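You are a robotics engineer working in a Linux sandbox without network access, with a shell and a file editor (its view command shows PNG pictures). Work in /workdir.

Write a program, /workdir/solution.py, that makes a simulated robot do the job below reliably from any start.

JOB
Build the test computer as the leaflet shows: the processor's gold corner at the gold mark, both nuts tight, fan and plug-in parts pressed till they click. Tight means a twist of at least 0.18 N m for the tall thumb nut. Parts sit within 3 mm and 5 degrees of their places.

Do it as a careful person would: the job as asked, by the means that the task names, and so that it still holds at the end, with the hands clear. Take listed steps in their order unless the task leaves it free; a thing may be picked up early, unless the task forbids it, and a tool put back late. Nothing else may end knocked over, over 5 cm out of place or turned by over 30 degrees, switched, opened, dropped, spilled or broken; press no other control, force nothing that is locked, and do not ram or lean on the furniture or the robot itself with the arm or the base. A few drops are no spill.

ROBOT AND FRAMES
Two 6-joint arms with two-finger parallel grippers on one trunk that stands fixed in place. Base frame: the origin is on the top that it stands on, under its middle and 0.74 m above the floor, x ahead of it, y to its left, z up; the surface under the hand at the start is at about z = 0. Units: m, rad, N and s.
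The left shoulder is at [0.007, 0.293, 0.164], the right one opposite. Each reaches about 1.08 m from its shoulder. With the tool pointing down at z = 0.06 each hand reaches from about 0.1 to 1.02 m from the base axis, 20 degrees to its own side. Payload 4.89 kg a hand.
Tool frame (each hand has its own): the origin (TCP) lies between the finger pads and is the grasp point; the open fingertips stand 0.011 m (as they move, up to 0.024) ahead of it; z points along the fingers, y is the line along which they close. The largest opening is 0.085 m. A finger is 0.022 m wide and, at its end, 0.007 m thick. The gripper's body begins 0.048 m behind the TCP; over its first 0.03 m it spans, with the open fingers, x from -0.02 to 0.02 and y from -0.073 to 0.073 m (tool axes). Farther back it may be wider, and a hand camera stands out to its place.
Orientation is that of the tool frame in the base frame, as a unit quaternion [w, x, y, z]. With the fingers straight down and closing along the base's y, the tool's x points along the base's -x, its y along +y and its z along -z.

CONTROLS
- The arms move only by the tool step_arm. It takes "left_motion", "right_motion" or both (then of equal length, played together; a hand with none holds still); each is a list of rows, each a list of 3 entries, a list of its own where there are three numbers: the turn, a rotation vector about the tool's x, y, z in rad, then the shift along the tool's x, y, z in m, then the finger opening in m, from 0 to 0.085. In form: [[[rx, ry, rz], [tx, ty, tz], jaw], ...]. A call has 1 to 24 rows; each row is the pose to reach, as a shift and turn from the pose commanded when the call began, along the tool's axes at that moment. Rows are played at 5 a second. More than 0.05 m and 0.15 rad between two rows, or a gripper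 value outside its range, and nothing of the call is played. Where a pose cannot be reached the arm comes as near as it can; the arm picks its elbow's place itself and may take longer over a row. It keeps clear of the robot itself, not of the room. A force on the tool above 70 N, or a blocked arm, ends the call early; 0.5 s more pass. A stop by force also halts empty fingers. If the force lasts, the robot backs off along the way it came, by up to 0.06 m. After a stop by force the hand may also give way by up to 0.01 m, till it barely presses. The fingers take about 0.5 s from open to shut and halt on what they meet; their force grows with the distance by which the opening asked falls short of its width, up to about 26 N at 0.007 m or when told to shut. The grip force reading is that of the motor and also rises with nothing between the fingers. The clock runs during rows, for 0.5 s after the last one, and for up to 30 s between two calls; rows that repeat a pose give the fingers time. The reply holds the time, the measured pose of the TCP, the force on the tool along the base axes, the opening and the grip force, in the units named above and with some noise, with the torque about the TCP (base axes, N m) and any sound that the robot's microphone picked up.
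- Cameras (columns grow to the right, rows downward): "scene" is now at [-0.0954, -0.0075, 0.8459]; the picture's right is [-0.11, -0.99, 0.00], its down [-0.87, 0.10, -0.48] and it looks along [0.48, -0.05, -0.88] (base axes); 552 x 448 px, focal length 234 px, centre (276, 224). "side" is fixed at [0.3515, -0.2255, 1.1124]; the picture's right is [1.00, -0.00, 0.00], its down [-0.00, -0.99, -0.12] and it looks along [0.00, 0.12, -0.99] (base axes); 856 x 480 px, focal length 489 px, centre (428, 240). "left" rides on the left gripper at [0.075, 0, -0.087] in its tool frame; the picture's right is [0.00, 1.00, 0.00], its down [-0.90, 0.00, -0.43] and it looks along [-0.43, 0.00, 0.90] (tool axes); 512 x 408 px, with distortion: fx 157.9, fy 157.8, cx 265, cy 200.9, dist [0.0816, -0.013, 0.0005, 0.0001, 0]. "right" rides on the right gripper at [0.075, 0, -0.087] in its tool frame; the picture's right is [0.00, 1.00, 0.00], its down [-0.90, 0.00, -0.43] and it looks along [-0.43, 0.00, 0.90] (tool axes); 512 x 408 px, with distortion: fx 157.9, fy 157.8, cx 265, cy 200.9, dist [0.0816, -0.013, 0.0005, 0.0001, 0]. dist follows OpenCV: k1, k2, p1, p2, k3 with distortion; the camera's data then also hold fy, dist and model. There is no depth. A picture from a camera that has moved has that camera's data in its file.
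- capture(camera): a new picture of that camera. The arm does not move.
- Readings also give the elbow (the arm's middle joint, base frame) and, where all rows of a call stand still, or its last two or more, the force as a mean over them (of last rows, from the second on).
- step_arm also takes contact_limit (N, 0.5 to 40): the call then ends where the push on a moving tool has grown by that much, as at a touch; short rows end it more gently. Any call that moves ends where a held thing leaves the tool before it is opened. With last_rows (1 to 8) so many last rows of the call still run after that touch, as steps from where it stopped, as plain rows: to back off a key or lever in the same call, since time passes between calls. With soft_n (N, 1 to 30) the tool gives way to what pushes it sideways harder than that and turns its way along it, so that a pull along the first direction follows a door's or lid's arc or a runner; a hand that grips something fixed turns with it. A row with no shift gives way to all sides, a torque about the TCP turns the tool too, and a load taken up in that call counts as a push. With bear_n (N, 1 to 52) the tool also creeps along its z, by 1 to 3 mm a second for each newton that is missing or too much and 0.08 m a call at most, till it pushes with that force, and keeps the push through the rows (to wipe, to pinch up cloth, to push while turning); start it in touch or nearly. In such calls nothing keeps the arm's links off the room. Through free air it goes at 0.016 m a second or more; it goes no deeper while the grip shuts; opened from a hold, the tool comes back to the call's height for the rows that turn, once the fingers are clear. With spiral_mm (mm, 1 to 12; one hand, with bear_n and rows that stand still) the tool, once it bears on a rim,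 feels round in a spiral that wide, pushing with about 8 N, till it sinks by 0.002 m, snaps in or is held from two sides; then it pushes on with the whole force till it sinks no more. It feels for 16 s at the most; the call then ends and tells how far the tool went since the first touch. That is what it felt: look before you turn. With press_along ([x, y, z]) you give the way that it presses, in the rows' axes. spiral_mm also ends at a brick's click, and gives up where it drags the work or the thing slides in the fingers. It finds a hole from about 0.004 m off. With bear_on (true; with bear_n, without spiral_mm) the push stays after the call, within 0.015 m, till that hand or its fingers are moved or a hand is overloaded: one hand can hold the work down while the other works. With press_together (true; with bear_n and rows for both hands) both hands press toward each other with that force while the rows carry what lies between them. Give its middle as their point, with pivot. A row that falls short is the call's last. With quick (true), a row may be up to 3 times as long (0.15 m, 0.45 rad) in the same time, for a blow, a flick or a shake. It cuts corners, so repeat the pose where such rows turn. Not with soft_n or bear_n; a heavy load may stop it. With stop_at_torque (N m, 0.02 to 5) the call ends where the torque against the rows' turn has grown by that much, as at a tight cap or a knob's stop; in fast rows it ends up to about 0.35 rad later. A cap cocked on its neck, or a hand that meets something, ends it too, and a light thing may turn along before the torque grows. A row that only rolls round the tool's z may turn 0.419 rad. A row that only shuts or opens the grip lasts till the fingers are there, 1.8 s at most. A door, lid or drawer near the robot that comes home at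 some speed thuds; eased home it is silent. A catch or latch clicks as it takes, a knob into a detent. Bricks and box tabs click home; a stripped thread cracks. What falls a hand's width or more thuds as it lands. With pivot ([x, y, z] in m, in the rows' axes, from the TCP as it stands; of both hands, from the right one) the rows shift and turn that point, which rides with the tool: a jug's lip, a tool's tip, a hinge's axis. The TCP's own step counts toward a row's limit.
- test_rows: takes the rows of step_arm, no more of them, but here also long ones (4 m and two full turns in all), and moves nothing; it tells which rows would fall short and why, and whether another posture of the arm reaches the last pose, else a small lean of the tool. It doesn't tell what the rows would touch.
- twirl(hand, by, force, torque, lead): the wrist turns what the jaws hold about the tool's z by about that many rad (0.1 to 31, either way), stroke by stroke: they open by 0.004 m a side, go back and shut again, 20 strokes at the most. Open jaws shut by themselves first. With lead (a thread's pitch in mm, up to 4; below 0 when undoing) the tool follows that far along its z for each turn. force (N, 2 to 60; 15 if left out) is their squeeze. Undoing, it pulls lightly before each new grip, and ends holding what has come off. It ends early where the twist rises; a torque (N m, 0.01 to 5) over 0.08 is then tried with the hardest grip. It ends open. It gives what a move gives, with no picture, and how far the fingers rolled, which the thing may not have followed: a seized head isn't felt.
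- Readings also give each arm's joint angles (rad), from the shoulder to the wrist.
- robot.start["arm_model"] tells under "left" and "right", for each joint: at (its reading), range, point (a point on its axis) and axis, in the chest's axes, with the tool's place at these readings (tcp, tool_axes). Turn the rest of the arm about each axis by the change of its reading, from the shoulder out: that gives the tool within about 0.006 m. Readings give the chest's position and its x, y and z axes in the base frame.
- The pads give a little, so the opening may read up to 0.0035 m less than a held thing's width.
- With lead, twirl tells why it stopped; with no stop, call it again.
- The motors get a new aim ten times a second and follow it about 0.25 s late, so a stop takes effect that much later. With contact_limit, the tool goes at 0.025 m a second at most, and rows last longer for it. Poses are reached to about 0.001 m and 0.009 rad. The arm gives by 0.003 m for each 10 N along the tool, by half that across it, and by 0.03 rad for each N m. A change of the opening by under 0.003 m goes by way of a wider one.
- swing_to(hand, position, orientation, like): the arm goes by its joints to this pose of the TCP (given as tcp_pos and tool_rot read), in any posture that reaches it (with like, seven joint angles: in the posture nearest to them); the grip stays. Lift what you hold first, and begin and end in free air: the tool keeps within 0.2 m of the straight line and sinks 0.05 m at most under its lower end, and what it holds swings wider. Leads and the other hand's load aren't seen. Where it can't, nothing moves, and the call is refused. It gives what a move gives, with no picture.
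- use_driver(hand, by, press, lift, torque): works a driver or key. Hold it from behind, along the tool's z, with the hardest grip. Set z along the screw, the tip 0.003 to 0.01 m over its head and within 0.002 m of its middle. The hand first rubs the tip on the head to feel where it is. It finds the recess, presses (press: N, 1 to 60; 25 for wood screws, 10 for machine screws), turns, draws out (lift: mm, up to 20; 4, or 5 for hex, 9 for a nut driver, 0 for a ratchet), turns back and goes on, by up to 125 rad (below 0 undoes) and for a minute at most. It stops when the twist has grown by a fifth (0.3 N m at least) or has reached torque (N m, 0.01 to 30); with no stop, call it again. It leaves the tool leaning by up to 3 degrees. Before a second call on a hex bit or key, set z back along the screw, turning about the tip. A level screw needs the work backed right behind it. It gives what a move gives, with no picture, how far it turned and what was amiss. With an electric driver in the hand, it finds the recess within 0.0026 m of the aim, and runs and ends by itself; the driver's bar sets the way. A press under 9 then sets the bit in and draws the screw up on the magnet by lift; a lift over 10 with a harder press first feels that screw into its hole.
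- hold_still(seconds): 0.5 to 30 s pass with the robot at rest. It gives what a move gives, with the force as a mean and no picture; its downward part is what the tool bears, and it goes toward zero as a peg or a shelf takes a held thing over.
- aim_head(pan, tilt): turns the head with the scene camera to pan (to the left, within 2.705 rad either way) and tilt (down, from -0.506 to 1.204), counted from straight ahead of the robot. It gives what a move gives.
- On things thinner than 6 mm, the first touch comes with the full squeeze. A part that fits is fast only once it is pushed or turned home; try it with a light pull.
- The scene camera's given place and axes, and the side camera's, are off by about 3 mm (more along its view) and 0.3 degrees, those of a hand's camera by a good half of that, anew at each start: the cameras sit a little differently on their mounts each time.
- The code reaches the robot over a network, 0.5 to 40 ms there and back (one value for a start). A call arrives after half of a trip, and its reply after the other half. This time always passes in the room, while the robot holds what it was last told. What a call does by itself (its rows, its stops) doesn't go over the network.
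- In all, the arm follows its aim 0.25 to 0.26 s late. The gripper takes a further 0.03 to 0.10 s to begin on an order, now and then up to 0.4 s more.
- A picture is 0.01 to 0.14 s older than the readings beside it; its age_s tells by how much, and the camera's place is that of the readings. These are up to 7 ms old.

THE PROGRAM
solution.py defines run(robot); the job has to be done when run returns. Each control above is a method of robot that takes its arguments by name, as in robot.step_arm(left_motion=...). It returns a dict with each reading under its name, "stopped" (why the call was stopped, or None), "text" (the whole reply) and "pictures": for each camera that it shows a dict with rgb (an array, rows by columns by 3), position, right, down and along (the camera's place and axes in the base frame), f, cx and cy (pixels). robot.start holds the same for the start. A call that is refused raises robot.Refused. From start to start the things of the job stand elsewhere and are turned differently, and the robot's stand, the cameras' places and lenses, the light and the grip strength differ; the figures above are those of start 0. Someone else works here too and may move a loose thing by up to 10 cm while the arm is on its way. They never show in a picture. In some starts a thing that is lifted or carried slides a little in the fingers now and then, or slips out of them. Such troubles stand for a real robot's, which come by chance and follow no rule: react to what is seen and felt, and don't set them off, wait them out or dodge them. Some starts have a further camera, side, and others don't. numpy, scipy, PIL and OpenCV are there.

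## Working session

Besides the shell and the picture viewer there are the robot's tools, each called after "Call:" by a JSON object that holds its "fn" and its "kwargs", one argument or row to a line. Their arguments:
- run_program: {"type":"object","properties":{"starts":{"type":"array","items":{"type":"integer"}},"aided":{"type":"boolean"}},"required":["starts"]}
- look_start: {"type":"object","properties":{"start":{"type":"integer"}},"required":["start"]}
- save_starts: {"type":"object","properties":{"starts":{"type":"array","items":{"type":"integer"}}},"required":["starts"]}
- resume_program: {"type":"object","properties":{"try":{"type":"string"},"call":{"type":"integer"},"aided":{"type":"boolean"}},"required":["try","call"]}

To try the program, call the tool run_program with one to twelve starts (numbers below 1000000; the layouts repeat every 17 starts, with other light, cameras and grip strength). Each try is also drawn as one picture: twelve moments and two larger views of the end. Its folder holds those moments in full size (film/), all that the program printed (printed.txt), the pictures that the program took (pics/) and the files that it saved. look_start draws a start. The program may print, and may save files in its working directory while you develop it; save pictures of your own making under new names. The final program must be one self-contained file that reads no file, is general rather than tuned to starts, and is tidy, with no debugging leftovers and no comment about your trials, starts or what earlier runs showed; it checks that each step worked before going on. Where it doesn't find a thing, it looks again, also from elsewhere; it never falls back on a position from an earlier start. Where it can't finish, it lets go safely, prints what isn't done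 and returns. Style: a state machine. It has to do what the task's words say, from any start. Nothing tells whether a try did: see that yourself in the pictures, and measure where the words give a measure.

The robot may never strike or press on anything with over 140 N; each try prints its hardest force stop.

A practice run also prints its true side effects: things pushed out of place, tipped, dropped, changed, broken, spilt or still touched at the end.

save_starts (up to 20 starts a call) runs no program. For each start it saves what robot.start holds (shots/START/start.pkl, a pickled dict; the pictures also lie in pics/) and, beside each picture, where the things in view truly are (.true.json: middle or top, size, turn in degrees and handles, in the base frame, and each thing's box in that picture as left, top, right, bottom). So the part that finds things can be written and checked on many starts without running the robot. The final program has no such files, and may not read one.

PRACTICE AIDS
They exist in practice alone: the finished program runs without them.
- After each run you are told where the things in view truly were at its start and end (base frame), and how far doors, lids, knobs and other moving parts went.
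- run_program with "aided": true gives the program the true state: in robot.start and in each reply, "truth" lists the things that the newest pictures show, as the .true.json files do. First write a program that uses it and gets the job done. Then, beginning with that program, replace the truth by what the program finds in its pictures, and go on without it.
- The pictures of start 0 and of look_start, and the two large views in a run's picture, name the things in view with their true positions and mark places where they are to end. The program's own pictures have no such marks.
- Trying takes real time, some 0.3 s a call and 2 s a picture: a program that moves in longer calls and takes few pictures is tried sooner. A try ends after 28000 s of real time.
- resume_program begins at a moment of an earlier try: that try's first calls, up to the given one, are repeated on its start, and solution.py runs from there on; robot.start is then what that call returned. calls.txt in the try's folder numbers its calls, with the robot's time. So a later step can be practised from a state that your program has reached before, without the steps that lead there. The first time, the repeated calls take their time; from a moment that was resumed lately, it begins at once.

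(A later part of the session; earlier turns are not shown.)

```bash
cd /workdir && cat src/h_plan.py
```

```text
# ----------------------------------------------------------------------------
# What stands where, and the ways round it
# ----------------------------------------------------------------------------

MAINBOARD, KIT, LEAFLET = mainboard_shape(), kit_shape(), leaflet_shape()
LOOSE_LAYER = block((-200, 900), (-900, 900), (0, 50))


class Trouble(Exception):
    """A step has not worked."""


class Bench:
    """What is known about the things on the bench."""

    def __init__(self):
        self.kit = self.board = self.leaflet = None
        self.parts = parts_list()

    def fixed(self):
        boxes = MAST
        if self.kit is not None:
            boxes += (BENCH + KIT.boxes).at(self.kit) + MAINBOARD.boxes.at(self.board)
        if self.leaflet is not None:
            boxes += (LEAFLET.boxes.at(LEAN) + block((70, 195), around(0, 420), (0, 120))).at(self.leaflet)
        return boxes

    def things(self, *without):
        """All that is known to stand about."""
        return self.fixed() + total(part.boxes for part in self.parts if part.pose is not None and part not in without)

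    def move_board(self, board):
        for part in self.parts:
            if part.fitted:
                part.pose = board @ inverse(self.board) @ part.pose
        self.board = board

    def seats(self, part):
        return [self.board @ part.seat @ spin for spin in part.design.turns]

    def seat_near(self, part, pose):
        return min(self.seats(part), key=lambda seat: apart(seat, pose)[1])

    def astray(self, part):
        """How far the top of a part is beside its place, and how far above or below it."""
        way = carry(part.pose, part.design.crown) - carry(self.seat_near(part, part.pose), part.design.crown)
        return norm(way[:, :2]).max(), abs(way[:, 2]).max()

    def sits_right(self, part):
        beside, above = self.astray(part)
        return beside < part.design.leeway and above < 3


def clearance(hand, joints, gripper, obstacles):
    """How near the arm, with the gripper's boxes, comes to the obstacles or to its own foot."""
    links = hand.arm.links(joints)
    gripper = gripper.at(hand.arm.forward(joints))
    return min((links[2:] + gripper).gap(obstacles), (links[6:] + gripper).gap(links[:3]) - 10)


def explore(first, last, passable):
    """Stops on a way between two postures, found by chance steps from both ends; or None."""
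    trees = [[first]], [[last]]
    for attempt in range(700):
        mine, theirs = trees[attempt % 2], trees[1 - attempt % 2]
        path = mine[int(len(mine) * np.sqrt(CHANCE.random()))]
        step = path[-1] + CHANCE.normal(size=6) * CHANCE.uniform(0.05, 0.4) * (1, 0.7, 1, 1.3, 1, 1)
        if passable(path[-1], step):
            mine.append(path + [step])
            nearest = min(theirs, key=lambda other: norm(other[-1] - step))
            if passable(step, nearest[-1]):
                stops, short = (mine[-1] + nearest[::-1])[::-1 if attempt % 2 else 1], [first]
                while len(stops) > 1:
                    stops = stops[next((k for k in range(len(stops) - 1, 1, -1) if passable(stops[0], stops[k])), 1):]
                    short.append(stops[0])
                return short
    return None


def route(hand, goal, things, opening=None, inventive=True):
    """Rows that take the hand to a pose without touching anything, if possible up, across and down; or None."""
    arm = hand.arm
    first, last = arm.solve(hand.aim, hand.joints), arm.solve(goal)
    if last is None:
        return None
    first = hand.joints if first is None else first
    gripper = hand.gripper() + (Boxes() if opening is None else hand.gripper(opening))
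    near = things + hand.other.body()
    ends = [(obstacles, [clearance(hand, joints, gripper, obstacles) for joints in (first, last)]) for obstacles in (near, LOOSE_LAYER)]

    def free(joints):
        """The hand may be close to things only near the ends of its way."""
        away = norm(arm.forward(joints)[:3, 3] - [hand.aim[:3, 3], goal[:3, 3]])
        return all(clearance(hand, joints, gripper, obstacles) > min(13, *(np.array(rooms) - 2 + slope * np.maximum(away - slack, 0)))
                   for (obstacles, rooms), slack, slope in zip(ends, (45, 15), (0.15, 0.4)))

    def passable(start, end):
        return arm.allows(end) and all(map(free, arm.swing(start, end, 18)[::-1]))

    for height in (0, 110, 150, 200, 260, 330):
        top, over = (raised(pose, max(0, height - pose[2, 3])) for pose in (hand.aim, goal))
        rise, sink = arm.line(first, top), arm.line(last, over)
        if rise and sink and passable(rise[-1], sink[-1]) and all(map(free, rise + sink)):
            across = arm.swing(rise[-1], sink[-1])
            path = rise[1:] + rise[1:][-1:] + across + sink[:0:-1] + [last] * (len(sink) > 1)
            return [arm.forward(joints) for joints in path[:-1]] + [goal]
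    stops = explore(first, last, passable) if inventive else None
    return stops and [arm.forward(joints) for start, end in zip(stops, stops[1:]) for joints in arm.swing(start, end, 30) + [end]][:-1] + [goal]


def overhead(point, yaw, forward=0.0, sideways=0.0):
    """The tool pointing down, with its camera above the given point, or that far behind or beside it."""
    return shift(*point) @ turn(Z, yaw) @ shift(75 - forward, sideways, 0) @ DOWN


def viewpoints(hand, bench, part):
    """Two nearby poses from which the hand's camera sees a part well, from its two long sides."""
    point, top = part.middle, part.top
    things, gripper = bench.things() + hand.other.home_body, hand.gripper(WIDE)
    screens = things[things.distances(np.array([point]))[0] > 12]
    best, best_cost = None, np.inf
    for yaw, lift, forward, offset in itertools.product(range(0, 360, 30), (45, 70, 100), (25, -15), (0, -45, 45)):
        cost = 0.5 * lift + 0.3 * abs(offset) + 0.15 * abs(forward - 25)
        poses = [overhead((*point[:2], top + lift), yaw, forward, offset + side) for side in (-60, 60)]
        cost += 0.06 * apart(poses[0], hand.aim)[1] + 0.25 * abs(poses[0][:3, 1] @ part.pose[:3, :3]) @ part.design.size
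        if cost > best_cost or any(screens.crossed(np.array([point]), (pose @ hand.mount)[:3, 3]).any() for pose in poses):
            continue
        if all(gripper.at(pose).gap(things) > 14 for pose in poses):
            joints = [hand.arm.solve(pose) for pose in poses]
            if all(one is not None and clearance(hand, one, gripper, things) > 14 for one in joints):
                if abs(joints[0][5] - joints[1][5]) < 1.5:
                    best, best_cost = poses, cost
    return best and sorted(best, key=lambda pose: apart(pose, hand.aim)[0])


def watchpoints(hand, bench, drop):
    """Poses from which a hand with shut fingers sees from the side how the other one lowers its load; the best first."""
    holder, things = hand.other, bench.things()
    body, point, size = holder.body(), holder.load[:3, 3], holder.part.design.size
    near = things + total(body.at(shift(0, 0, rise)) for rise in (-drop, 0, 30))
    screens = things + (knuckles(holder.opening) + PALM + CAMERA_BODY).at(holder.tool)
    own = unit(point - (holder.tool @ holder.mount)[:3, 3])
    options = []
    for bearing, dip, distance in itertools.product(range(0, 360, 15), (25, 35, 45), (135, 165, 200)):
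        camera = shift(*point) @ turn(Z, bearing) @ turn(Y, 90 + dip) @ shift(0, 0, -distance)
        sight = camera[:3, 2]
        if not screens.crossed(np.array([point]), camera[:3, 3]).any():
            broadside = abs(sight @ holder.load[:3, :3]) @ unit(1 / size)
            cost = distance / 30 + dip / 40 + 4 * abs(sight @ own) - 2 * broadside + 1.5 * hand.sign * sight[1]
            for roll, askance in itertools.product(range(0, 360, 45), (15, 32)):
                pose = camera @ turn(Z, roll) @ turn(X, -askance) @ inverse(MOUNT)
                options.append((cost + askance / 40 + 0.008 * apart(pose, hand.aim)[1], pose))
    for _, pose in sorted(options, key=lambda option: option[0]):
        gripper = hand_boxes(0).at(pose)
        on_own_side = hand.sign * (carry(pose, -200 * Z) - carry(holder.tool, -200 * Z))[1] > 60
        if on_own_side and gripper.gap(LOOSE_LAYER) > 6 and gripper.gap(near) > 14:
            joints = hand.arm.solve(pose)
            if joints is not None and clearance(hand, joints, hand_boxes(0), near) > 14:
                yield pose


class Reach:
    """A grip that a hand can take, or leave, on a part at a pose."""

    def __init__(self, hand, grip, pose, opening, cost):
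        self.hand, self.grip, self.opening, self.cost = hand, grip, opening, cost
        self.pose, self.tool = pose, pose @ grip.pose


def swept(opening, width):
    """The room that the gripper needs to come in, shut and go."""
    return hand_boxes(opening) + hand_boxes(opening).at(shift(0, 0, -22)) + hand_boxes(width)[:6]


def fits_part(design, grip, opening):
    body = design.shape.boxes.at(inverse(grip.pose))
    rest = body[design.shape.boxes.distances(np.array([grip.core]))[0] > 0]
    return swept(opening, round(grip.width + 1.5, 1)).gap(rest) > 0.2 and hand_boxes(grip.width)[6:].gap(body) > 1.5


def reach_for(hand, design, grip, pose, things, known):
    """The Reach for a grip, with the widest opening that there is room for; None if it can't be had."""
    tool = pose @ grip.pose
    slant = np.degrees(np.arccos(np.clip(-tool[2, 2], -1, 1)))
    if slant > 56:
        return None
    key = (id(grip), id(pose))
    if key not in known:
        near = things.near(tool[:3, 3], 220)
        options = []
        for spare in (16, 10, 6, 3.5):
            opening = min(WIDE, grip.width + spare)
            room = swept(opening, grip.width).at(tool).gap(near, far=5.0)
            if room > 0.3 and fits_part(design, grip, opening):
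                options.append((4 / (room + 0.7) + 12 / (opening - grip.width), opening))
        known[key] = min(options, default=None)
    if known[key] is None:
        return None
    cost, opening = known[key]
    joints = hand.arm.solve(tool)
    if joints is None or hand.arm.solve(raised(tool, 50), joints) is None or hand.arm.solve(tool @ shift(0, 0, -45)) is None:
        return None
    links = hand.arm.links(joints)
    front = links[6:] + hand_boxes(opening).at(tool)
    if min(links[2:].gap(things), front.gap(links[:3]) - 10, (links + front).gap(hand.other.home_body) - 15) < 10:
        return None
    cost += 0.05 * slant + 0.004 * abs(tool[1, 3] - 250 * hand.sign) + 0.1 * abs(joints[5])
    return Reach(hand, grip, pose, opening, cost)


def reaches(hands, design, grips, poses, things, wanted):
    """The cheapest ways to hold a part at one of the poses."""
    found, known = [], {}
    for grip in grips:
        if len(found) >= wanted and grip.cost > sorted(way.grip.cost + way.cost for way in found)[wanted - 1] - 1.5:
            break
        ways = (reach_for(hand, design, grip, pose, things, known) for hand in hands for pose in poses)
        found += [way for way in ways if way]
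    return sorted(found, key=lambda way: way.grip.cost + way.cost)


def plan_direct(hands, bench, part, pose, grips):
    """The best pair of a Reach at the part and a Reach at its seat with one and the same grip, or None."""
    things, seats, known = bench.things(part), bench.seats(part), {}
    best, best_cost = None, np.inf
    for grip in grips:
        if grip.cost + 3 > best_cost:
            break
        if (seats[0] @ grip.pose)[2, 2] > -0.55:
            continue
        for hand in hands:
            pick = reach_for(hand, part.design, grip, pose, things, known)
            for seat in seats if pick and grip.cost + pick.cost + 1.5 < best_cost else []:
                put = reach_for(hand, part.design, grip, seat, things, known)
                if put and grip.cost + pick.cost + put.cost < best_cost:
                    best, best_cost = (pick, put), grip.cost + pick.cost + put.cost
    return best, best_cost


def clear_spots(hand, bench):
    """Poses in which a hand can leave its load to rest with nothing else near; the handiest first."""
    design, things = hand.part.design, bench.things()
    floor, places = Floor(things), carry(bench.kit, grid_of((20, 200 * hand.sign), 240, 330))[::7]
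    offsets = spread(-1, 1, 0.15) * max(design.size) / 2
    for margin, (rest, yaw) in itertools.product((1 + 70 / max(design.size), 1 + 25 / max(design.size)), resting_ways(hand)):
        heights = np.array([floor.under(places[:, 0] + x, places[:, 1] + y) for x in margin * offsets for y in margin * offsets])
        level = (np.ptp(heights, axis=0) < 1) & (heights[0] < 10)
        nearest = sorted(places[level] + heights[0, level, None] * Z, key=lambda place: norm(place - (420, 200 * hand.sign, 0)))
        pose = turn(Z, yaw) @ rest
        low = design.shape.boxes.at(pose).bounds()[0][:, 2].min()
        for place in nearest[:60:12]:
            spot = shift(*place - carry(pose, design.middle) * (1, 1, 0) - low * Z) @ pose
            tool = spot @ inverse(hand.carried)
            joints = hand.arm.solve(tool)
            if joints is not None and hand.gripper().at(tool).gap(things) > -2:
                if clearance(hand, joints, hand.gripper().at(shift(0, 0, -20)), things + hand.other.home_body) > 8:
                    yield spot
                    break


def resting_ways(hand):
    """The ways that the load may rest, with the tool at least partly above it, each turned several ways."""
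    design = hand.part.design
    spins = [turn(Z, angle) for angle in range(0, 360, 15)] if design.rolls else design.turns
    rests = [min((rest @ spin for spin in spins), key=lambda rest: (rest @ inverse(hand.carried))[2, 2]) for rest in design.rests]
    return itertools.product([rest for rest in rests if (rest @ inverse(hand.carried))[2, 2] < -0.5], (0, 90, 180, 270, 45, 135, 225, 315))


def hands_clear(design, giver, taker, opening):
    """How much room the two grippers leave each other when both are on a part."""
    held = swept(min(WIDE, giver.width + 8), giver.width).at(giver.pose)
    return held.gap(swept(opening, taker.width).at(taker.pose), far=6.0)


def meeting(bench, giver, give, taker, take):
    """A pose in free air at which both hands can hold the part."""
    things = bench.things() + LOOSE_LAYER
    one, two = give.pose[:3, 2], take.pose[:3, 2]
    across = unit(one - two)
    down = unit(one + two) if norm(one + two) > 0.3 else give.pose[:3, 0]
    local = axes_from(-down, -giver.sign * across)
    centre = (give.pose[:3, 3] + take.pose[:3, 3]) / 2
    usual = itertools.product((330, 400), (170, 240), (0, -25, 25, 180), (0, -25, 25), [0])
    face_to_face = itertools.product((400,), (310,), (0, 90, 180, 270), (-40, 40), (0, -15, 15))
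    best, best_cost = None, np.inf
    for x, z, pitch, yaw, roll in usual if one @ two > -0.8 else face_to_face:
        pose = shift(x, 0, z) @ turn(Z, yaw) @ turn(X, roll) @ turn(Y, pitch) @ inverse(frame(local, centre))
        joints = [hand.arm.solve(pose @ grip.pose) for hand, grip in ((giver, give), (taker, take))]
        if joints[0] is None or joints[1] is None:
            continue
        cost = sum(abs(own[4] - np.pi / 2) + 0.3 * abs(own[3] - 2.1) for own in joints) + 0.002 * z
        if cost < best_cost:
            back = [hand.arm.solve(pose @ grip.pose @ shift(0, 0, -70), own) for hand, grip, own in zip((giver, taker), (give, take), joints)]
            cases = [(hand, own, hand.other.arm.links(joints[1 - k])) for k, hand in enumerate((giver, taker)) for own in (joints[k], back[k])]
            if all(own is not None and clearance(hand, own, hand_boxes(WIDE), things + other) > 15 for hand, own, other in cases):
                best, best_cost = pose, cost
    return best


def plan_handover(picks, bench, part):
    """A Reach at the part, a Reach at its seat for the other hand, and a pose to pass it on; or None."""
    design, things = part.design, bench.things(part)
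    upright = [grip for grip in design.grips if grip.pose[2, 2] < -0.99]
    hands = {pick.hand.other for pick in picks}
    puts = reaches(hands, design, upright, bench.seats(part), things, 150)
    pairs = sorted(((pick.grip.cost + pick.cost + put.grip.cost + put.cost, pick, put) for pick in picks for put in puts
                    if put.hand is not pick.hand and pick.grip.pose[:3, 2] @ put.grip.pose[:3, 2] < 0.4), key=lambda pair: pair[0])
    usable, rooms = [], {}
    for cost, pick, put in pairs:
        if usable and cost > min(usable, key=lambda pair: pair[0])[0] + 1:
            break
        key = (id(pick.grip), id(put.grip))
        if key not in rooms:
            rooms[key] = hands_clear(design, pick.grip, put.grip, min(WIDE, put.grip.width + 10))
        if rooms[key] > 1.5:
            usable.append((cost + 8 / rooms[key], pick, put))
    for cost, pick, put in sorted(usable, key=lambda pair: pair[0])[:12]:
        pose = meeting(bench, pick.hand, pick.grip, put.hand, put.grip)
        if pose is not None:
            return (pick, put, pose), cost
    return None, np.inf
```

```bash
cd /workdir && cat src/i_cell.py; cat xp_log.py; cat lg.sh; cat lg2.py; cat xp6.py; cat mk.sh
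```

```text
# ----------------------------------------------------------------------------
# Moving and looking
# ----------------------------------------------------------------------------

FLAT = np.array([1, 1, 0.01, 0.01, 0.01, 0.3])


class Cell:
    """The robot at its bench: it goes about safely and keeps its knowledge of the bench up to date."""

    def __init__(self, robot):
        self.rig, self.bench = Rig(robot), Bench()
        self.hands = self.rig.hands

    def follow(self, hand, rows, opening=None):
        if opening is not None:
            hand.jaw = opening
        if hand.play(rows) or max(apart(hand.tool, rows[-1])) > 12 or hand.aim is not rows[-1] and hand.move(rows[-1]):
            raise Trouble(f"the {hand.side} hand was stopped on its way")

    def go(self, hand, goal, opening=None):
        rows = route(hand, goal, self.bench.things(), opening)
        if rows is None:
            raise Trouble(f"no free way for the {hand.side} hand")
        self.follow(hand, rows, opening)

    def park(self, hand):
        if max(apart(hand.aim, hand.home)) > 5:
            self.go(hand, hand.home)

    def look_from(self, hand, poses):
        self.park(hand.other)
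        views = []
        for pose in poses:
            rows = route(hand, pose, self.bench.things(), WIDE)
            if rows:
                self.follow(hand, rows, WIDE)
                views.append(hand.look())
        return views

    def free(self, hand, pose):
        joints = hand.arm.solve(pose)
        return joints is not None and clearance(hand, joints, hand.gripper(WIDE), self.bench.things() + hand.other.home_body) > 15

    def nearer_hands(self, point):
        return sorted(self.hands, key=lambda hand: -hand.sign * point[1])

    # The bench as a whole

    def find_mainboard(self):
        """Find the mainboard and the leaflet from high up. Returns the views."""
        poses = [shift(x, y, 0) @ turn(Z, yaw) for x in range(150, 500, 8) for y in range(-240, 241, 8) for yaw in range(-24, 25, 6)]
        for x, y, z in ((300, 190, 300), (380, 190, 340), (300, 300, 380)):
            for hand in sorted(self.hands, key=lambda hand: -abs(hand.aim[1, 3])):
                above = raised(hand.aim, max(0, z - hand.aim[2, 3]))
                self.follow(hand, straight(hand.aim, above) + straight(above, shift(x, y * hand.sign, z) @ DOWN))
            views = [hand.look() for hand in self.hands]
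            for view in views:
                view.hand.white = view.grey()
            merit, board = best_of(MAINBOARD, poses, views)
            if merit > 0.5:
                self.bench.kit = self.bench.board = fit(MAINBOARD, board, views, 5 * FLAT, (5, 3, 2, 1.5))[0]
                self.find_leaflet(views)
                return views
        raise Trouble("the mainboard is not to be seen")

    def find_leaflet(self, views):
        poses = [self.bench.kit @ shift(x, y, 0) @ turn(Z, yaw) @ LEAN
                 for x in range(170, 350, 6) for y in range(-180, 181, 6) for yaw in range(-12, 13, 3)]
        _, pose = best_of(LEAFLET, poses, views)
        self.bench.leaflet = fit(LEAFLET, pose, views, 5 * FLAT, (5, 3, 2), pivot=pose @ inverse(LEAN))[0] @ inverse(LEAN)

    def overview_poses(self, hand, ahead=(110, -50)):
        """A zigzag over the hand's half of the bench, from the middle outward."""
        poses = []
        for k, y in enumerate(range(50, 500, 100)):
            options = (overhead(carry(self.bench.kit, (ahead[(k + (hand.sign < 0)) % 2] + extra, y * hand.sign, 170)), yaw * hand.sign)
                       for yaw in (-90, 0) for extra in (0, 40, 80, -40, 120))
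            poses += itertools.islice((pose for pose in options if self.free(hand, pose)), 1)
        return poses

    def board_poses(self, hand):
        """Views of the mainboard from three sides."""
        return [overhead(carry(self.bench.board, (x, y * hand.sign, 105)), yaw * hand.sign, 15)
                for x, y, yaw in ((0, -45, 80), (-20, 0, 0), (0, 45, -90))]

    def calibrate(self, close_views, other_views):
        """Find at once where the mainboard lies and how the cameras sit on the hands. Returns how well that agrees."""
        own = [fit(MAINBOARD, self.bench.board, [view], (3, 3, 3, 0.3, 0.3, 0.7), (6, 4, 2, 1.5))[0] for view in close_views]
        board = nudged(self.bench.board, np.mean([difference(pose, self.bench.board) for pose in own], 0) * (1, 1, 0, 0, 0, 1))

        def mount_at(numbers, hand):
            return hand.mount @ twist(numbers[6:12] if hand.sign > 0 else numbers[12:])

        def local_pose(numbers, view, _):
            return inverse(view.tool @ mount_at(numbers, view.hand)) @ board @ twist(numbers[:6])

        sightings = [(view, MAINBOARD) for view in close_views + other_views]
        slack = np.r_[0.8 * FLAT, [2, 2, 2.5, 0.2, 0.2, 0.2] * 2]
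        numbers, agreement = max((adjust(sightings, local_pose, slack, (6, 4, 3, 2, 1.5)) for _ in range(2)), key=lambda pair: pair[1])
        self.bench.kit = self.bench.board = board @ twist(numbers[:6])
        for hand in self.hands:
            hand.mount = mount_at(numbers, hand)
        return agreement

    def guesses(self, part, views, places, wariness):
        """Where the part may lie, the likeliest first."""
        feet = total(rod(hand.arm.points[0] * (1, 1, 0), hand.arm.points[0], 85) for hand in self.hands)
        others = total(other.boxes for other in self.bench.parts if other is not part and other.pose is not None)
        found, taken = [], list(part.decoys)
        for merit, pose in search(part.design, views, self.bench.things(part) + feet, places, wariness):
            middle = carry(pose, part.design.middle)
            if merit > 0.3 and others.distances(middle[None]).min(initial=9) > 3 and all(norm(middle - one) > 12 for one in taken):
                found.append(pose)
                taken.append(middle)
        return found

    def take_stock(self, views, thorough):
        """Find all parts that are still to be fitted: in their holders, or lying about."""
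        bench = self.bench
        waiting = sorted((part for part in bench.parts if not part.fitted), key=lambda part: -part.design.size.prod())
        for part in waiting:
            part.pose = None if part.holder is None else bench.kit @ part.holder
            if thorough and part.pose is not None and likeness(part.design.shape, part.pose[None], views, 1.2)[0] < 0.3:
                part.pose = None
        for part in waiting:
            if part.pose is None:
                places = carry(bench.kit, grid_of((0, 0), 290, 550))
                if not thorough:
                    covered = MAINBOARD.boxes[:1].at(bench.board) + total(one.boxes for one in waiting if one.pose is not None
                                                                           and one.holder is None)
                    places = places[Floor(covered).under(places[:, 0], places[:, 1]) == 0]
                part.pose = next(iter(self.guesses(part, views, places, 0.05 if thorough else 0.25)), None)

    def look_over_bench(self, ahead):
        return [view for hand in self.hands for view in self.look_from(hand, self.overview_poses(hand, ahead))]

    def look_round(self, point):
        """Views of what lies within a hand's breadth of a point."""
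        hand = self.nearer_hands(point)[0]
        poses = []
        for x, y in ((-55, -55), (55, -55), (55, 55), (-55, 55)):
            options = (overhead((point[0] + share * x, point[1] + share * y, height), yaw * hand.sign)
                       for share in (1, 0.3) for height in (130, 180) for yaw in (0, -90, 90, 180))
            poses += itertools.islice((pose for pose in options if self.free(hand, pose)), 1)
        return self.look_from(hand, poses)

    # One part

    def close_views(self, part):
        for hand in self.nearer_hands(part.middle):
            poses = viewpoints(hand, self.bench, part)
            if poses:
                return self.look_from(hand, poses)
        return []

    def measure(self, part, pose, views):
        """The likeness and the exact pose of a part that lies about at the given pose."""
        design, shape = part.design, part.design.shape
        screens = self.bench.things(part).near(carry(pose, shape.middle), 120)
        spin = 0.01 if design is NUT else 4
        pose, agreement = fit(shape, pose, views, (2, 2, 2, 4, 4, spin), (3, 2, 1.5, 1.2), screens, pose @ shift(*shape.middle))
        level = levelled(design, pose)
        if apart(level, pose)[1] < 13:
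            level, level_agreement = fit(shape, level, views, (2, 2, 2, 0.01, 0.01, 2), (2, 1.5, 1.2), screens)
            if level_agreement > agreement - 0.04:
                pose = level
        return likeness(shape, pose[None], views, screens=screens)[0], pose

    def measure_near(self, part, pose, views, others=()):
        """Like measure, for a part that may be some millimetres from the pose, or at one of the other poses."""
        climbed = climb(part.design.shape, [pose[None]], views, (2, 2, 3, 5, 5, 4))[0][1]
        return max((self.measure(part, rival, views) for rival in (pose, climbed, *others)), key=lambda pair: pair[0])

    def recognise(self, part, views):
        """Measure a part in close views of the place where it is thought to be. Tells whether it is there."""
        design = part.design
        stowed = part.holder is not None and max(apart(part.pose, self.bench.kit @ part.holder)) < 6
        merit, pose = self.measure_near(part, part.pose, views, () if stowed else self.guesses(part, views, grid_of(part.middle, 20, 20), 0.03)[:2])
        if merit < 0.6:
            return False
        guises = [pose] + [pose @ guise for guise in design.guises]
        if design is PROCESSOR:
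            scores = [goldness(guise, views) for guise in guises]
        else:
            scores = [legibility(design.shape, guise, views, self.bench.things(part)) - 0.1 * (guise is not pose) for guise in guises]
        best = guises[np.argmax(scores)]
        part.pose = pose if best is pose else self.measure(part, best, views)[1]
        return True

    def measure_neighbours(self, part, views):
        for other in self.bench.parts:
            if other is not part and other.pose is not None and other.holder is None and not other.fitted:
                if norm(other.middle - part.middle) < 70 + max(other.design.size) / 2:
                    merit, pose = self.measure(other, climb(other.design.shape, [other.pose[None]], views, (3, 3, 3, 6, 6, 6))[0][1], views)
                    if merit > 0.7:
                        other.pose = pose

    def measure_load(self, hand, views):
        """Find how the part sits in the fingers; the first view is the hand's own. Tells whether it is there."""
        design, tool = hand.part.design, views[0].tool
        pivot = tool @ shift(0, 0, tip_depth(hand.opening) - 4)
        spin = np.r_[0, 0, 0, 15 * design.rolls * abs(hand.carried[:3, 2])]
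        known = tool @ hand.carried
        slid = climb(design.shape, [known[None]], views, (4, 0.2, 4, 0.5, 8, 0.5) + spin,
                     pivot=carry(inverse(known), pivot[:3, 3]), axes=tool[:3, :3])[0][1]
        screens = self.bench.things().near(pivot[:3, 3], 200)
        rocking = 0.25 if hand.grip.bite > 10 else 0.8
        pose, agreement = max((fit(design.shape, pose, views, (1.5, 0.4, 1.5, rocking, 3, 1) + spin, (4, 2, 1.5, 1.2), screens, pivot)
                               for pose in (known, slid)), key=lambda pair: pair[1])
        hand.carried = inverse(tool) @ pose
        return agreement > 0.3

    def measure_board(self, views):
        """The mainboard has a little play on the kitting board."""
        screens = total(part.boxes for part in self.bench.parts if part.pose is not None)
        screens += total(hand.part.design.shape.boxes.at(hand.load) for hand in self.hands if hand.part)
        board, agreement = fit(MAINBOARD, self.bench.board, views, FLAT, (2.5, 1.5, 1.2), screens)
        if agreement > 0.5:
            self.bench.move_board(board)

    def watch(self, hand, drop):
        """Bring a hand to where it sees what the other one holds. Tells whether there is such a place."""
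        if hand.jaw > 0:
            hand.set_jaw(0)
        for pose in itertools.islice(watchpoints(hand, self.bench, drop), 12):
            rows = route(hand, pose, self.bench.things(), inventive=False)
            if rows:
                self.follow(hand, rows)
                return True
        return False


# ======== development logging (not part of the program) ========
import pickle,time,traceback,os
cv2.setNumThreads(1)
np.set_printoptions(precision=1,suppress=True,linewidth=200)
LOG=[]; TAG=['start']; OUT=open('detail.txt','w',buffering=1); T0=time.time()
def say(*a): print(*a,file=OUT)
STD=('time_s','_tcp_pos','_tool_rot','_force','_torque','_opening','_joint','_elbow','joints allow','chest ','head pan','mean force')
_call=Rig.call
def call(self,control,**a):
    r=_call(self,control,**a); self.last=r
    h=self.left if ('left_motion' in a or a.get('hand')=='left') else self.right
    extra=[l.replace('the force on the tool changed by as much as was asked; the commanded pose is now the measured one','TOUCH')[:260] for l in r['text'].split('\n') if l and not any(k in l.split(':')[0] for k in STD)]
    self.n=getattr(self,'n',0)+1; j=getattr(self,'job',None); off=''
    if j and h.part and j.put and TAG[0].split()[0] in('insert','push_home','straighten','release'): off=str(difference(h.load,j.seat()))+str(near_truth(r,carry(h.load,h.part.design.middle),0))
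    if extra or TAG[0].split()[0] in('insert','push_home','screw','release','thumb','hand_over','straighten') or max(abs(h.force))>4:
        say('     #%d'%self.n,h.side[0],'t%.0f'%r['time_s'],off or h.tool[:3,3],'F',h.force,{k:v for k,v in a.items() if k in('bear_n','spiral_mm','soft_n')} or '','o%.1f'%h.opening,extra or '')
    return r
Rig.call=call
_View=View.__init__
def _vinit(self,picture,hand,tool,arms):
    _View(self,picture,hand,tool,arms); rig=hand.rig; rig.n=getattr(rig,'n',0)+1
    b=rig.job.bench
    LOG.append(dict(tag=TAG[0],n=rig.n,side=hand.side,picture={k:v for k,v in picture.items() if k!='truth'},tool=tool,hands={h.side:dict(tool=h.tool,opening=h.opening,joints=h.joints,mount=h.mount,part=h.part and h.part.name,carried=h.carried) for h in rig.hands},
      truth=getattr(rig,'truth',None),bench=dict(kit=b.kit,board=b.board,leaflet=b.leaflet,poses=[p.pose for p in b.parts],fitted=[p.fitted for p in b.parts])))
View.__init__=_vinit
class Spy:
    def __init__(self,robot): self.r=robot
    def __getattr__(self,k): return getattr(self.r,k)
    def capture(self,**a):
        r=self.r.capture(**a); self.rig.truth=r.get('truth'); return r
def near_truth(rig,middle,full=1,r=15):
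    T=[t for t in (rig.get('truth') if isinstance(rig,dict) else getattr(rig,'truth',None)) or [] if norm(np.array(t['centre'])*1e3-middle)<r and 'kitting' not in t['name']]
    return ''.join(' e-t%s y%d t%d'%(middle-np.array(t['centre'])*1e3,t['yaw'],t['tilt']) for t in sorted(T,key=lambda t:norm(np.array(t['centre'])*1e3-middle))[:1])
def wrap(cls,name,after=None,before=None):
    f=getattr(cls,name)
    def g(self,*a,**k):
        s=before and before(self,*a,**k); r=f(self,*a,**k)
        if after: after(self,r,s,*a,**k)
        return r
    g.__name__=name; setattr(cls,name,g)
def desc(w):
    if w is None: return '-'
    g=w.grip; return '%s w%.0f o%.0f c%.1f+%.1f tip%s z%s y%s'%(w.hand.side[0],g.width,w.opening,g.cost,w.cost,carry(g.pose,[0,0,tip_depth(g.width)]).round(0),g.pose[:3,2].round(1),g.pose[:3,1].round(1))
def enter(name):
    def before(self):
        TAG[0]=name+' '+(self.part.name if self.part else ''); say(TAG[0],'#%d t%.0f real%.0f'%(getattr(self.rig,'n',0),getattr(self.rig,'last',{'time_s':0})['time_s'],time.time()-T0))
    return before
for n_,f_ in list(vars(Job).items()):
    if callable(f_) and n_ not in('__init__','run','begin_afresh','check_hold','press','seat','height','look_with_both','ease') and f_.__code__.co_argcount==1: wrap(Job,n_,before=enter(n_))
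wrap(Job,'judge',lambda s,r,_: s.bench.astray(s.part)[0]<15 and say('    astray %.1f %.1f'%s.bench.astray(s.part)))
wrap(Job,'plan',lambda s,r,_: say('   ',desc(s.pick),'->',desc(s.put),'' if s.meeting is None else 'PASS'))
wrap(Cell,'calibrate',lambda s,r,_,*a: say('    cal %.2f'%r,untwist(s.bench.board).round(2).tolist(),[untwist(inverse(MOUNT)@h.mount).round(2).tolist() for h in s.hands]))
wrap(Cell,'take_stock',lambda s,r,_,*a,**k: [say('    stock',p.name,None if p.pose is None else p.middle) for p in s.bench.parts if not p.fitted and (p.holder is None or k['thorough'])])
wrap(Cell,'measure',lambda s,r,_,p,T,V: say('    measure',p.name,'%.2f'%r[0],difference(r[1],T),['%.2f'%likeness(p.design.shape,r[1][None],[v])[0] for v in V],'tilt %.0f'%np.degrees(np.arccos(np.clip(r[1][2,2],-1,1))),near_truth(s.rig,carry(r[1],p.design.middle))))
def _load(s,r,old,h,V):
    say('    load',r,difference(h.carried,old),['%.2f'%likeness(h.part.design.shape,(V[0].tool@h.carried)[None],[v])[0] for v in V],near_truth(s.rig,carry(V[0].tool@h.carried,h.part.design.middle)))
wrap(Cell,'measure_load',_load,lambda s,h,V:h.carried)
wrap(Cell,'measure_board',lambda s,r,old,V: say('    board',difference(s.bench.board,old).round(2)[[0,1,5]].tolist(),difference(s.bench.board,s.bench.kit).round(2)[[0,1,5]].tolist()),lambda s,V:s.bench.board)
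_print=print
def print(*a,**k):
    if 'file' not in k: _print('!!',*a,file=OUT)
    _print(*a,**k)
def run(robot):
    spy=Spy(robot); job=Job(spy); spy.rig=job.rig; job.rig.job=job
    try: job.run()
    finally:
        pickle.dump(dict(log=LOG,start={k:v for k,v in robot.start.items() if k!='pictures'},mounts={h.side:h.mount for h in job.cell.hands},board=job.bench.board),open('log.pkl','wb'))
# lg.sh run from to
python3 - "$@" <<'P'
import sys,re,os
run,a,b=(sys.argv[1:]+[''])[:3]; W=int(os.environ.get('W',200)); on=False; out=[]; st=''
for l in open(f'/workdir/runs/{run}/detail.txt'):
    l=l.rstrip()
    if re.search(a,l): on=True
    if on and b and re.search(b,l): break
    if not on: continue
    if not l.startswith((' ','!')): st=l.split()[0]
    if l.startswith('    settled'):
        n=int(l.split()[-1]); 
        if st in('insert','hand_over'):
            del out[len(out)-n:len(out)-1]
        continue
    if re.match('    stock|next_part|plan |approach|grasp|carry_over|release|aim|    board|push_home',l): continue
    if st=='screw' and l.startswith('     #') and '[' not in l.split(' o')[-1]: continue
    if st=='release' and l.startswith('     #') and 'heard' not in l: continue
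    if l.startswith('    measure') and not os.environ.get('M') and st!='check': continue
    l=re.sub(r'stopped in row \d+ \(\w+ hand\): the force on the tool changed by as much as was asked.*','TOUCH',l)
    l=re.sub(r'stopped in row \d+ \(\w+ hand\):','S:',l); l=re.sub(r"the \w+ tool went since the first touch: \[.*?\]',",'',l); l=re.sub(r' real\d+','',l)
    l=re.sub(r' +',' ',l).replace('[ ','[').replace(' ]',']').replace("'",'').replace('-0. ','0 ').replace('. ',' ').replace('.]',']').replace('bear_n: ','b').replace(', spiral_mm: ',' sp')
    l=re.sub(r' t\d{2,} ',' ',l).replace('it sank and bears again, or is held from both sides','SANK')
    out.append(l[:W])
print('\n'.join(out))
P
import sys,re
# one line per insertion: first touch, then heights under each press, with true y offset
run,pat=sys.argv[1:3]; st='';cur=None
def flush():
    global cur
    if cur:
        import numpy as np
        e=np.mean([r[2] for r in cur if r[2] is not None] or [[0,0,0]],0); last=cur[-1]
        print('   ins est(%.1f %.1f) e-t(%.1f %.1f %.1f) t%s:'%(*[r for r in cur if r[4]][0][1][:2],*e,last[3]) if any(r[4] for r in cur) else '   ins?',' '.join('%s:%.1f%s'%(r[4],r[1][2],r[5]) for r in cur if r[4]),'F',last[6])
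    cur=None
for l in open(f'/workdir/runs/{run}/detail.txt'):
    if not l.startswith((' ','!')):
        st=l
        if not l.startswith('push_home'): flush()
        if re.search(pat,l) and l.split()[0] in('straighten','thumb','set_down','hand_over','find','review'): print(re.sub(r' t\d+ real.*','',l.rstrip()))
        continue
    if not re.search(pat,st): continue
    k=st.split()[0]; s=re.sub(r' +',' ',l.rstrip())
    if k in('insert','push_home') and l.startswith('     #') and 'F [' in l:
        v=re.findall(r'\[([-\d. e+]+)\]',l); f=lambda s:[float(x) for x in s.split()]
        t=re.search(r' y-?\d+ t(\d+)',l); b=re.search(r"bear_n': (\d+)(, 'spiral)?",l)
        cur=cur or []; cur.append((0,f(v[0]),f(v[1]) if 'e-t' in l else None,t and t[1],'T' if 'force on the tool changed' in l or 'TOUCH' in l else b and 'b'+b[1]+('s' if b[2] else ''),'*' if 'snap' in l else '',re.search(r'F (\[.*?\])',s)[1]))
    elif l.startswith('!') or k=='plan' or k=='aim' and 'load' in l or 'astray' in l or 'heard' in l: print(s.replace('[ ','[').replace('. ',' ').replace("'",'')[:150])
flush()

# experiment: skip some parts
SKIP=%s
_survey=Job.survey
def survey(self):
    r=_survey(self)
    for k in SKIP: self.bench.parts[k].fitted=True
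    _mb=Bench.move_board
    def mb(b,board):
        keep=[(b.parts[k],b.parts[k].pose) for k in SKIP]; _mb(b,board)
        for p,T in keep: p.pose=T
    Bench.move_board=mb
    _sr=Bench.sits_right
    Bench.sits_right=lambda b,p: b.parts.index(p) in SKIP or _sr(b,p)
    return r
Job.survey=survey
cd /workdir; cat src/[a-z]_*.py xp_log.py "$@" > solution.py; python3 -c "compile(open('/workdir/solution.py').read(),'s','exec')"
```

```bash
cd /workdir && cat src/d_models.py src/f_find.py
```

```text
# ----------------------------------------------------------------------------
# The kit. Fixed things are given in the frame of the mainboard: its middle on the table, with the base's axes.
# ----------------------------------------------------------------------------

CORNERS = list(itertools.product((-1, 1), repeat=2))
MEMORY_ROWS = (-58, -78, -98, -118)
STUDS = ((35, 75), (35, -19))


def around(middle, size):
    return middle - size / 2, middle + size / 2


def socket(shape, x, y, outer, mouth, top, colour):
    shape.box(around(x, outer[0]), around(y, outer[1]), (20, top), colour)
    shape.outline(around(x, mouth[0]), around(y, mouth[1]), [top])


def mainboard_shape():
    shape = Shape(step=3.0, face_step=10.0).box((-85, 85), (-125, 125), (18, 20), GREEN, weight=0.3)
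    for row, colour in zip(MEMORY_ROWS, (RED, BLUE, RED, BLUE)):
        socket(shape, 2, row, (132, 8.15), (128.6, 3.8), 27, colour)
        for end in (-67.8, 71.8):
            shape.box(around(end, 4.4), around(row, 5.9), (20, 33.7))
    socket(shape, -30, 45, (9, 48), (4.5, 43), 30, DARK)
    socket(shape, -71, 35, (25, 92), (21.4, 88.4), 29, None)
    socket(shape, 26.7, 115.8, (77.4, 19.4), (72, 14.1), 46, DARK)
    shape.box(around(-61, 14), around(-33, 16), (20, 29))
    for y in (-29, -37):
        shape.outline(around(-61, 4.7), around(y, 4.7), [29])
    shape.box(around(35, 36.6), around(28, 36.6), (20, 26), GREY)
    for i, j in CORNERS:
        shape.box(sorted((35 + 19.5 * i, 35 + 23.25 * i)), sorted((28 + 11.75 * j, 28 + 23.25 * j)), (20, 33.7), weight=0.5)
        shape.box(sorted((35 + 11.75 * i, 35 + 23.25 * i)), sorted((28 + 19.5 * j, 28 + 23.25 * j)), (20, 33.7), weight=0.5)
    for x, y in STUDS:
        shape.cylinder(x, y, 5.5, (20, 39)).cylinder(x, y, 2.9, (39, 55.5))
    shape.box(around(-18, 22), around(-28, 22), (20, 21.6), DARK)
    shape.box(around(-55, 14), around(105, 14), (20, 21.6), DARK)
    return shape


def kit_shape():
    """The kitting board with its holders."""
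    shape = Shape(step=4.0, face_step=20.0).box(around(45, 300), around(0, 760), (0, 8), GREY, weight=0.5)
    shape.box((-90, 90), (-130, 130), (8, 18), weight=0)
    for i, j in CORNERS:
        shape.box(sorted((91 * i, 97 * i)), sorted((105 * j, 137 * j)), (8, 22), weight=0)
        shape.box(sorted((65 * i, 97 * i)), sorted((131 * j, 137 * j)), (8, 22), weight=0)
    holders = [(10, 225, 39.5, 39.5, 17.6), (10, 340, 31.6, 31.6, 17.5), (-65, 330, 15.7, 23.6, 19), (120, 325, 84, 26.6, 28),
               (105, -215, 17, 96.5, 30), (140, -320, 24, 59, 12.3)] + [(-15, -190 - 40 * k, 145.5, 18, 22) for k in range(4)]
    for x, y, length, width, top in holders:
        shape.box(around(x, length), around(y, width), (8, top))
    for y in (190, 260):
        shape.box(around(-65, 26), around(y, 26), (8, 18), weight=0)
    for y in (190, 250):
        shape.cylinder(85, y, 2.8, (8, 26.6))
    return shape


LEAN = turn(Y, 27)


def leaflet_shape():
    """The leaflet, which leans back on a strut; the origin is the middle of its foot."""
    shape = Shape(step=6.0, face_step=25.0).box((0, 2), around(0, 420), (0, 297), GREY)
    return shape


BENCH = (block((-378, 462), (-600, 600), (-50, 0)) + block((464, 600), (-900, 1500), (0, 1500))
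         + block((-900, 600), (-750, -615), (0, 1500)) + block((-200, 462), (640, 1500), (0, 280)))
MAST = (rod((0, 0, 0), (0, 0, 60), 55) + block((-90, 78), (-28, 28), (60, 105)) + beam((-70, 0, 100), (-95, 0, 800), 25, 25))


GOLD_CORNER = np.array([(-13, 13, 4.8), (-13, 10, 4.8), (-10, 13, 4.8)])


def processor_shape():
    shape = Shape(1.5, 1.5).box(around(0, 37.8), around(0, 37.8), (0, 1.6), GREEN)
    return shape.box(around(0, 30.8), around(0, 30.8), (1.6, 4.8), GREY)


def copper_shape():
    return Shape().box(around(0, 37.4), around(0, 37.4), (0, 8), COPPER)


def cooler_shape():
    shape = Shape(2.0, 5.0).box(around(0, 50), around(0, 50), (0, 30.2), METAL, weight=0.7).hatch((-22, 22), (-22, 22), 30.2)
    for side in (-1, 1):
        shape.box(around(0, 21.7), sorted((25 * side, 56.8 * side)), (0, 5), METAL)
        shape.ring(0, 47 * side, 5, 3.8, weight=3).ring(0, 47 * side, 0, 3.8, -1, weight=3)
    for i, j in CORNERS:
        shape.cylinder(20 * i, 20 * j, 1.5, (30, 37.3), weight=1.5)
    return shape


def nut_shape():
    shape = Shape(1.5, 1.5).cylinder(0, 0, 12.4, (27.6, 38), GREY).cylinder(0, 0, 5.8, (0, 27.6), GREY)
    return shape.ring(0, 0, 38, 3.5, weight=2).paint((-2, 2), (-2, 2), (37, 39), DARK, 8)


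def fan_shape():
    shape = Shape().box(around(0, 49.8), around(0, 49.8), (0, 15), DARK).ring(0, 0, 15, 23, weight=0.3)
    return shape.ring(0, 0, 15, 8.05).paint((-6, 6), (-6, 6), (14.9, 16), GREY, 3)


def memory_shape(colour):
    shape = Shape(3.0, 4.0).box(around(0, 125.7), around(0, 5.8), (5.8, 33.2), colour)
    shape.box(around(0, 132.6), around(0, 1.3), (5, 31.4), weight=0.5).box(around(0, 125), around(0, 1.3), (-0.4, 5), GOLD, weight=0.5)
    shape.outline((-25, 25), [-2.9], (12, 27), -Y).paint((-25, 25), (-3, -2.8), (12, 27), GREY)
    return shape.lettering((-30, 30), [-2.9], (16, 25), -Y)


def card_shape():
    shape = Shape().box(around(0, 1.6), around(0, 80), (8, 53), GREEN).box(around(0, 1.6), around(0, 40), (0, 8), GOLD)
    return shape.box((-7.8, 4), (-18, 6), (32, 52), DARK).box((-12.4, -0.8), (20, 40), (34, 50), GREY)


def buzzer_shape():
    shape = Shape(1.2, 2.0).cylinder(0, 0, 8.2, (7.6, 22.4), DARK)
    return shape.cylinder(0, 3.9, 0.9, (0, 7.6)).cylinder(0, -3.9, 0.9, (0, 7.6))


def battery_shape():
    return Shape(2.5, 4.0).box(around(0, 17.2), around(0, 83.7), (0.8, 20.2), CYAN).lettering((-2.25, 2.25), (-21, 21), [20.5], Z)


def disk_shape():
    shape = Shape(3.0, 6.0).box(around(0, 69), around(0, 11.8), (0.5, 99.3), GREY)
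    return shape.lettering((-20, 16), [-5.9], (67, 88), -Y).lettering((-16, 20), [5.9], (67, 88), Y)


# ----------------------------------------------------------------------------
# Finding things
# ----------------------------------------------------------------------------

def middles_of(shape, poses):
    return poses[..., :3, :3] @ shape.middle + poses[..., :3, 3]


def likeness(shape, poses, views, blur=0.7, count=90, screens=None):
    """For each of many poses: how much the views look as if the shape were there. About 1 is a good likeness."""
    middles = middles_of(shape, poses)
    _, _, usual_length, usual_area = shape.sketch(np.argmax(abs(DIRECTIONS) @ (1 / shape.size)), count)
    evidence, weights = np.zeros(len(poses)), np.full(len(poses), 0.03)
    for view in views:
        distances = norm(middles - view.eye)
        chosen = np.nonzero((distances < 320 + max(shape.size)) & ((middles - view.eye) @ view.pose[:3, 2] > 0.45 * distances))[0]
        for some in np.array_split(chosen, len(chosen) // 500 + 1) if len(chosen) else []:
            local = (inverse(view.pose) @ poses[some])[:, :3].astype(np.float32)
            sights = np.einsum("ni,nij->nj", view.eye - middles[some], poses[some, :3, :3])
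            directions, which = np.unique(np.argmax(sights.astype(np.float32) @ DIRECTIONS.T, 1), return_inverse=True)
            points, colours, lengths, areas = (np.array(many)[which] for many in zip(*(shape.sketch(k, count) for k in directions)))
            spots, cells = view.cells(local[:, :, :3] @ points + local[:, :, 3:])
            shown = view.clear.take(cells)
            if screens is not None:
                spots_3d = (poses[some, :3, :3] @ points + poses[some, :3, 3:]).transpose(0, 2, 1)
                shown = shown * view.sees(spots_3d.reshape(-1, 3), screens).reshape(shown.shape)
            on_edges, on_faces, outside = (slice(0, count), slice(2 * count, 3 * count), slice(3 * count, None))
            along = (spots[:, count:2 * count] - spots[:, on_edges]) ** 2
            edges = (shown[:, on_edges] * (view.grain(blur).take(cells[:, on_edges]) * along.conj()).real / (abs(along) + 1e-6)).mean(1)
            faces, beside = ((shown[:, where] * view.colours.take(cells[:, where] * view.colours.shape[2] + colour)).mean(1, dtype=np.float32)
                             for where, colour in ((on_faces, colours), (outside, shape.colour)))
            edges_seen, faces_seen = shown[:, on_edges].mean(1), shown[:, on_faces].mean(1)
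            score = (1.6 * (edges - 0.1 * edges_seen) * np.sqrt(lengths / usual_length)
                     + (faces - 0.45 * faces_seen - 0.4 * beside) * np.sqrt(areas / usual_area))
            weight = (200 / distances[some]) ** 2 * edges_seen
            evidence[some] += weight * np.maximum(score, 0.3 * score)
            weights[some] += weight * edges_seen
    return evidence / weights


def jiggled(poses, pivot, slack, axes=SAME[:3, :3]):
    """Each pose shifted and turned by chance about its own pivot point, along the given axes."""
    steps = CHANCE.normal(size=(len(poses), 2, 3)) * np.reshape(slack, (2, 3)) * CHANCE.uniform(0.1, 1.3, (len(poses), 2, 1))
    moved = poses.copy()
    moved[:, :3, :3] = Rotation.from_rotvec(steps[:, 1] @ axes.T, degrees=True).as_matrix() @ poses[:, :3, :3]
    moved[:, :3, 3] += (poses[:, :3, :3] - moved[:, :3, :3]) @ pivot + steps[:, 0] @ axes.T
    return moved


def climb(shape, crowds, views, slack, cost=None, pivot=None, axes=SAME[:3, :3]):
    """Improve rival crowds of poses by ever smaller chance steps, dropping the worse crowds on the way.

    Returns pairs of a merit (the likeness less the cost) and a pose, the best first.
    """
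    pivot = shape.middle if pivot is None else pivot
    for scale, blur, count, keep, rivals in ((1, 2.2, 36, 24, 10), (0.6, 1.2, 60, 16, 5), (0.25, 0.7, 90, 8, 5)):
        young = np.array(crowds)
        crowds, scores = young[:, :0], np.zeros((len(young), 0))
        for generation in range(5):
            flat = young.reshape(-1, 4, 4)
            merit = likeness(shape, flat, views, blur, count) - (cost(flat) if cost else 0)
            crowds, scores = np.concatenate([crowds, young], 1), np.c_[scores, merit.reshape(len(young), -1)]
            best = np.arange(len(young))[:, None], np.argsort(-scores, 1)[:, :keep]
            crowds, scores = crowds[best], scores[best]
            parents = crowds[:, np.arange(120 + 500 // len(crowds)) % crowds.shape[1]]
            young = jiggled(parents.reshape(-1, 4, 4), pivot, np.multiply(slack, scale * 0.85 ** generation), axes).reshape(parents.shape)
        leading = np.argsort(-scores[:, 0])[:rivals]
        crowds, scores = crowds[leading], scores[leading]
    return list(zip(scores[:, 0], crowds[:, 0]))


class Floor:
    """A map of how high the known things reach, in cells of 2 mm."""

    def __init__(self, things):
        self.heights = np.zeros((800, 800), np.float32)
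        for corners in sorted(things.corners(), key=lambda corners: corners[:, 2].max()):
            if corners[:, 2].min() < 58 and corners[:, 2].max() > 0:
                outline = cv2.convexHull((corners[:, 1::-1] / 2 + 400).round().astype(np.int32))
                cv2.fillConvexPoly(self.heights, outline, corners[:, 2].max())
        self.heights = cv2.erode(self.heights, np.ones((3, 3)))

    def under(self, x, y):
        return self.heights[tuple(np.clip(value / 2 + 400.5, 0, 799).astype(np.int32) for value in (x, y))]

    def sunk(self, shape, poses):
        """How far the shape would have to rise to rest on the things."""
        hull = shape.edges[::len(shape.edges) // 100 + 1, :3].T.astype(np.float32)
        x, y, z = np.moveaxis(poses[:, :3, :3].astype(np.float32) @ hull + poses[:, :3, 3:].astype(np.float32), 1, 0)
        return (self.under(x, y) - z).max(1)


def search(design, views, things, places, wariness):
    """The likeliest poses of a part that lies at one of the places, each with its merit.

    wariness: what is taken off where the part does not lie in its usual way.
    """
    shape, floor = design.shape, Floor(things)
    places = places[floor.under(places[:, 0], places[:, 1]) < 90]
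    middles = places + (floor.under(places[:, 0], places[:, 1]) + 0.6 * min(shape.size))[:, None] * Z
    hints = np.zeros((2, len(places)))
    for view in views:
        busy = np.minimum(1, 6 * cv2.blur(abs(view.grain(0.7)), (21, 21)))
        tinted = np.minimum(1, 2 * cv2.blur(view.colours[..., shape.colour].astype(np.float32), (11, 11)))
        both = np.dstack([busy * tinted, view.clear]).astype(np.float32)
        hints += view.sample(both, view.project(middles)).T * (200 / norm(middles - view.eye)) ** 3
    odds = (hints[0] / (hints[1] + 0.1)) ** 2 + 1e-4
    count = 15000 + 3 * len(places)

    shares = 0.4 ** np.arange(len(design.rests))
    poses = np.array(design.rests)[CHANCE.choice(len(shares), count, p=shares / shares.sum())]
    tilts = CHANCE.normal(size=(count, 3)) * (1, 1, 0) * CHANCE.choice((0, 0, 10, 30), (count, 1))
    spins = Rotation.from_rotvec(CHANCE.uniform(0, 360, (count, 1)) * Z, degrees=True) * Rotation.from_rotvec(tilts, degrees=True)
    poses[:, :3, :3] = spins.as_matrix() @ poses[:, :3, :3]
    poses[:, :3, 3] = places[CHANCE.choice(len(places), count, p=odds / odds.sum())] - poses[:, :3, :3] @ shape.middle
    poses[:, :2, 3] += CHANCE.uniform(-2.5, 2.5, (count, 2))
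    poses[:, 2, 3] += np.concatenate([floor.sunk(shape, some) for some in np.array_split(poses, count // 2000)])

    scores, middles, crowds = likeness(shape, poses, views, 2.2, 20), middles_of(shape, poses), []
    for _ in range(6 + min(20, len(places) // 200)):
        near = np.nonzero(norm(middles - middles[np.argmax(scores)]) < 6 + 0.15 * max(shape.size))[0]
        crowds.append(poses[np.resize(near[np.argsort(-scores[near])], 100)])
        scores[near] -= 0.25

    def oddness(poses):
        unusual = np.argmax(poses[:, 2, :3] @ np.array(design.rests)[:, 2, :3].T, 1) > 0
        aloft = np.maximum(middles_of(shape, poses)[:, 2] - 30, 0)
        return 0.05 * np.clip(abs(floor.sunk(shape, poses)) - 0.7, 0, 8) + 0.006 * aloft + wariness * unusual

    return climb(shape, crowds, views, (4, 4, 4, 10, 10, 10), oddness)


def best_of(shape, poses, views):
    """The likeness and the pose of the likeliest among many."""
    scores = likeness(shape, np.array(poses), views, 2.2, 120)
    return scores.max(), poses[np.argmax(scores)]


def goldness(pose, views):
    """How yellow the processor's gold corner would be at this pose."""
    colours = [view.sample(view.rgb, view.project(carry(pose, GOLD_CORNER))).mean(0) / view.hand.white + 0.05 for view in views]
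    return sum(np.log(red / blue) for red, _, blue in colours)


def legibility(shape, pose, views, screens):
    """Above 0 where the views show print at the places that this pose gives it, below 0 where those are plain."""
    score = 0.0
    for (grid, normal), view in itertools.product(shape.prints, views):
        grid = carry(pose, grid)
        facing = unit(view.eye - grid.mean((0, 1))) @ pose[:3, :3] @ normal
        seen = view.sees(grid.reshape(-1, 3), screens).reshape(grid.shape[:2])
        colours = np.where(seen[..., None], np.log(view.sample(view.rgb, view.project(grid)) + 15), np.nan)
        bends = np.concatenate([norm(one[:-4] - 2 * one[2:-2] + one[4:]).ravel() for one in (colours, colours.swapaxes(0, 1))])
        if facing > 0.15 and np.isfinite(bends).sum() > 10:
            score += facing * seen.mean() * np.clip(np.nanmean(bends) / 0.1 - 1.8, -1, 1)
    return score


def levelled(design, pose):
    """The pose turned about its top till the part would rest on level ground."""
    up = pose[:3, :3] @ max((rest[2, :3] for rest in design.rests), key=lambda up: up @ pose[2, :3])
    top = carry(pose, design.middle) + up * (abs(up @ pose[:3, :3]) @ design.size) / 2
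    return shift(*top) @ turn(unit(np.cross(up, Z)), np.degrees(np.arccos(min(1, up[2])))) @ shift(*-top) @ pose


def grid_of(middle, half_x, half_y):
    return np.array([(middle[0] + x, middle[1] + y, 0) for x in spread(-half_x, half_x, 5) for y in spread(-half_y, half_y, 5)])
```

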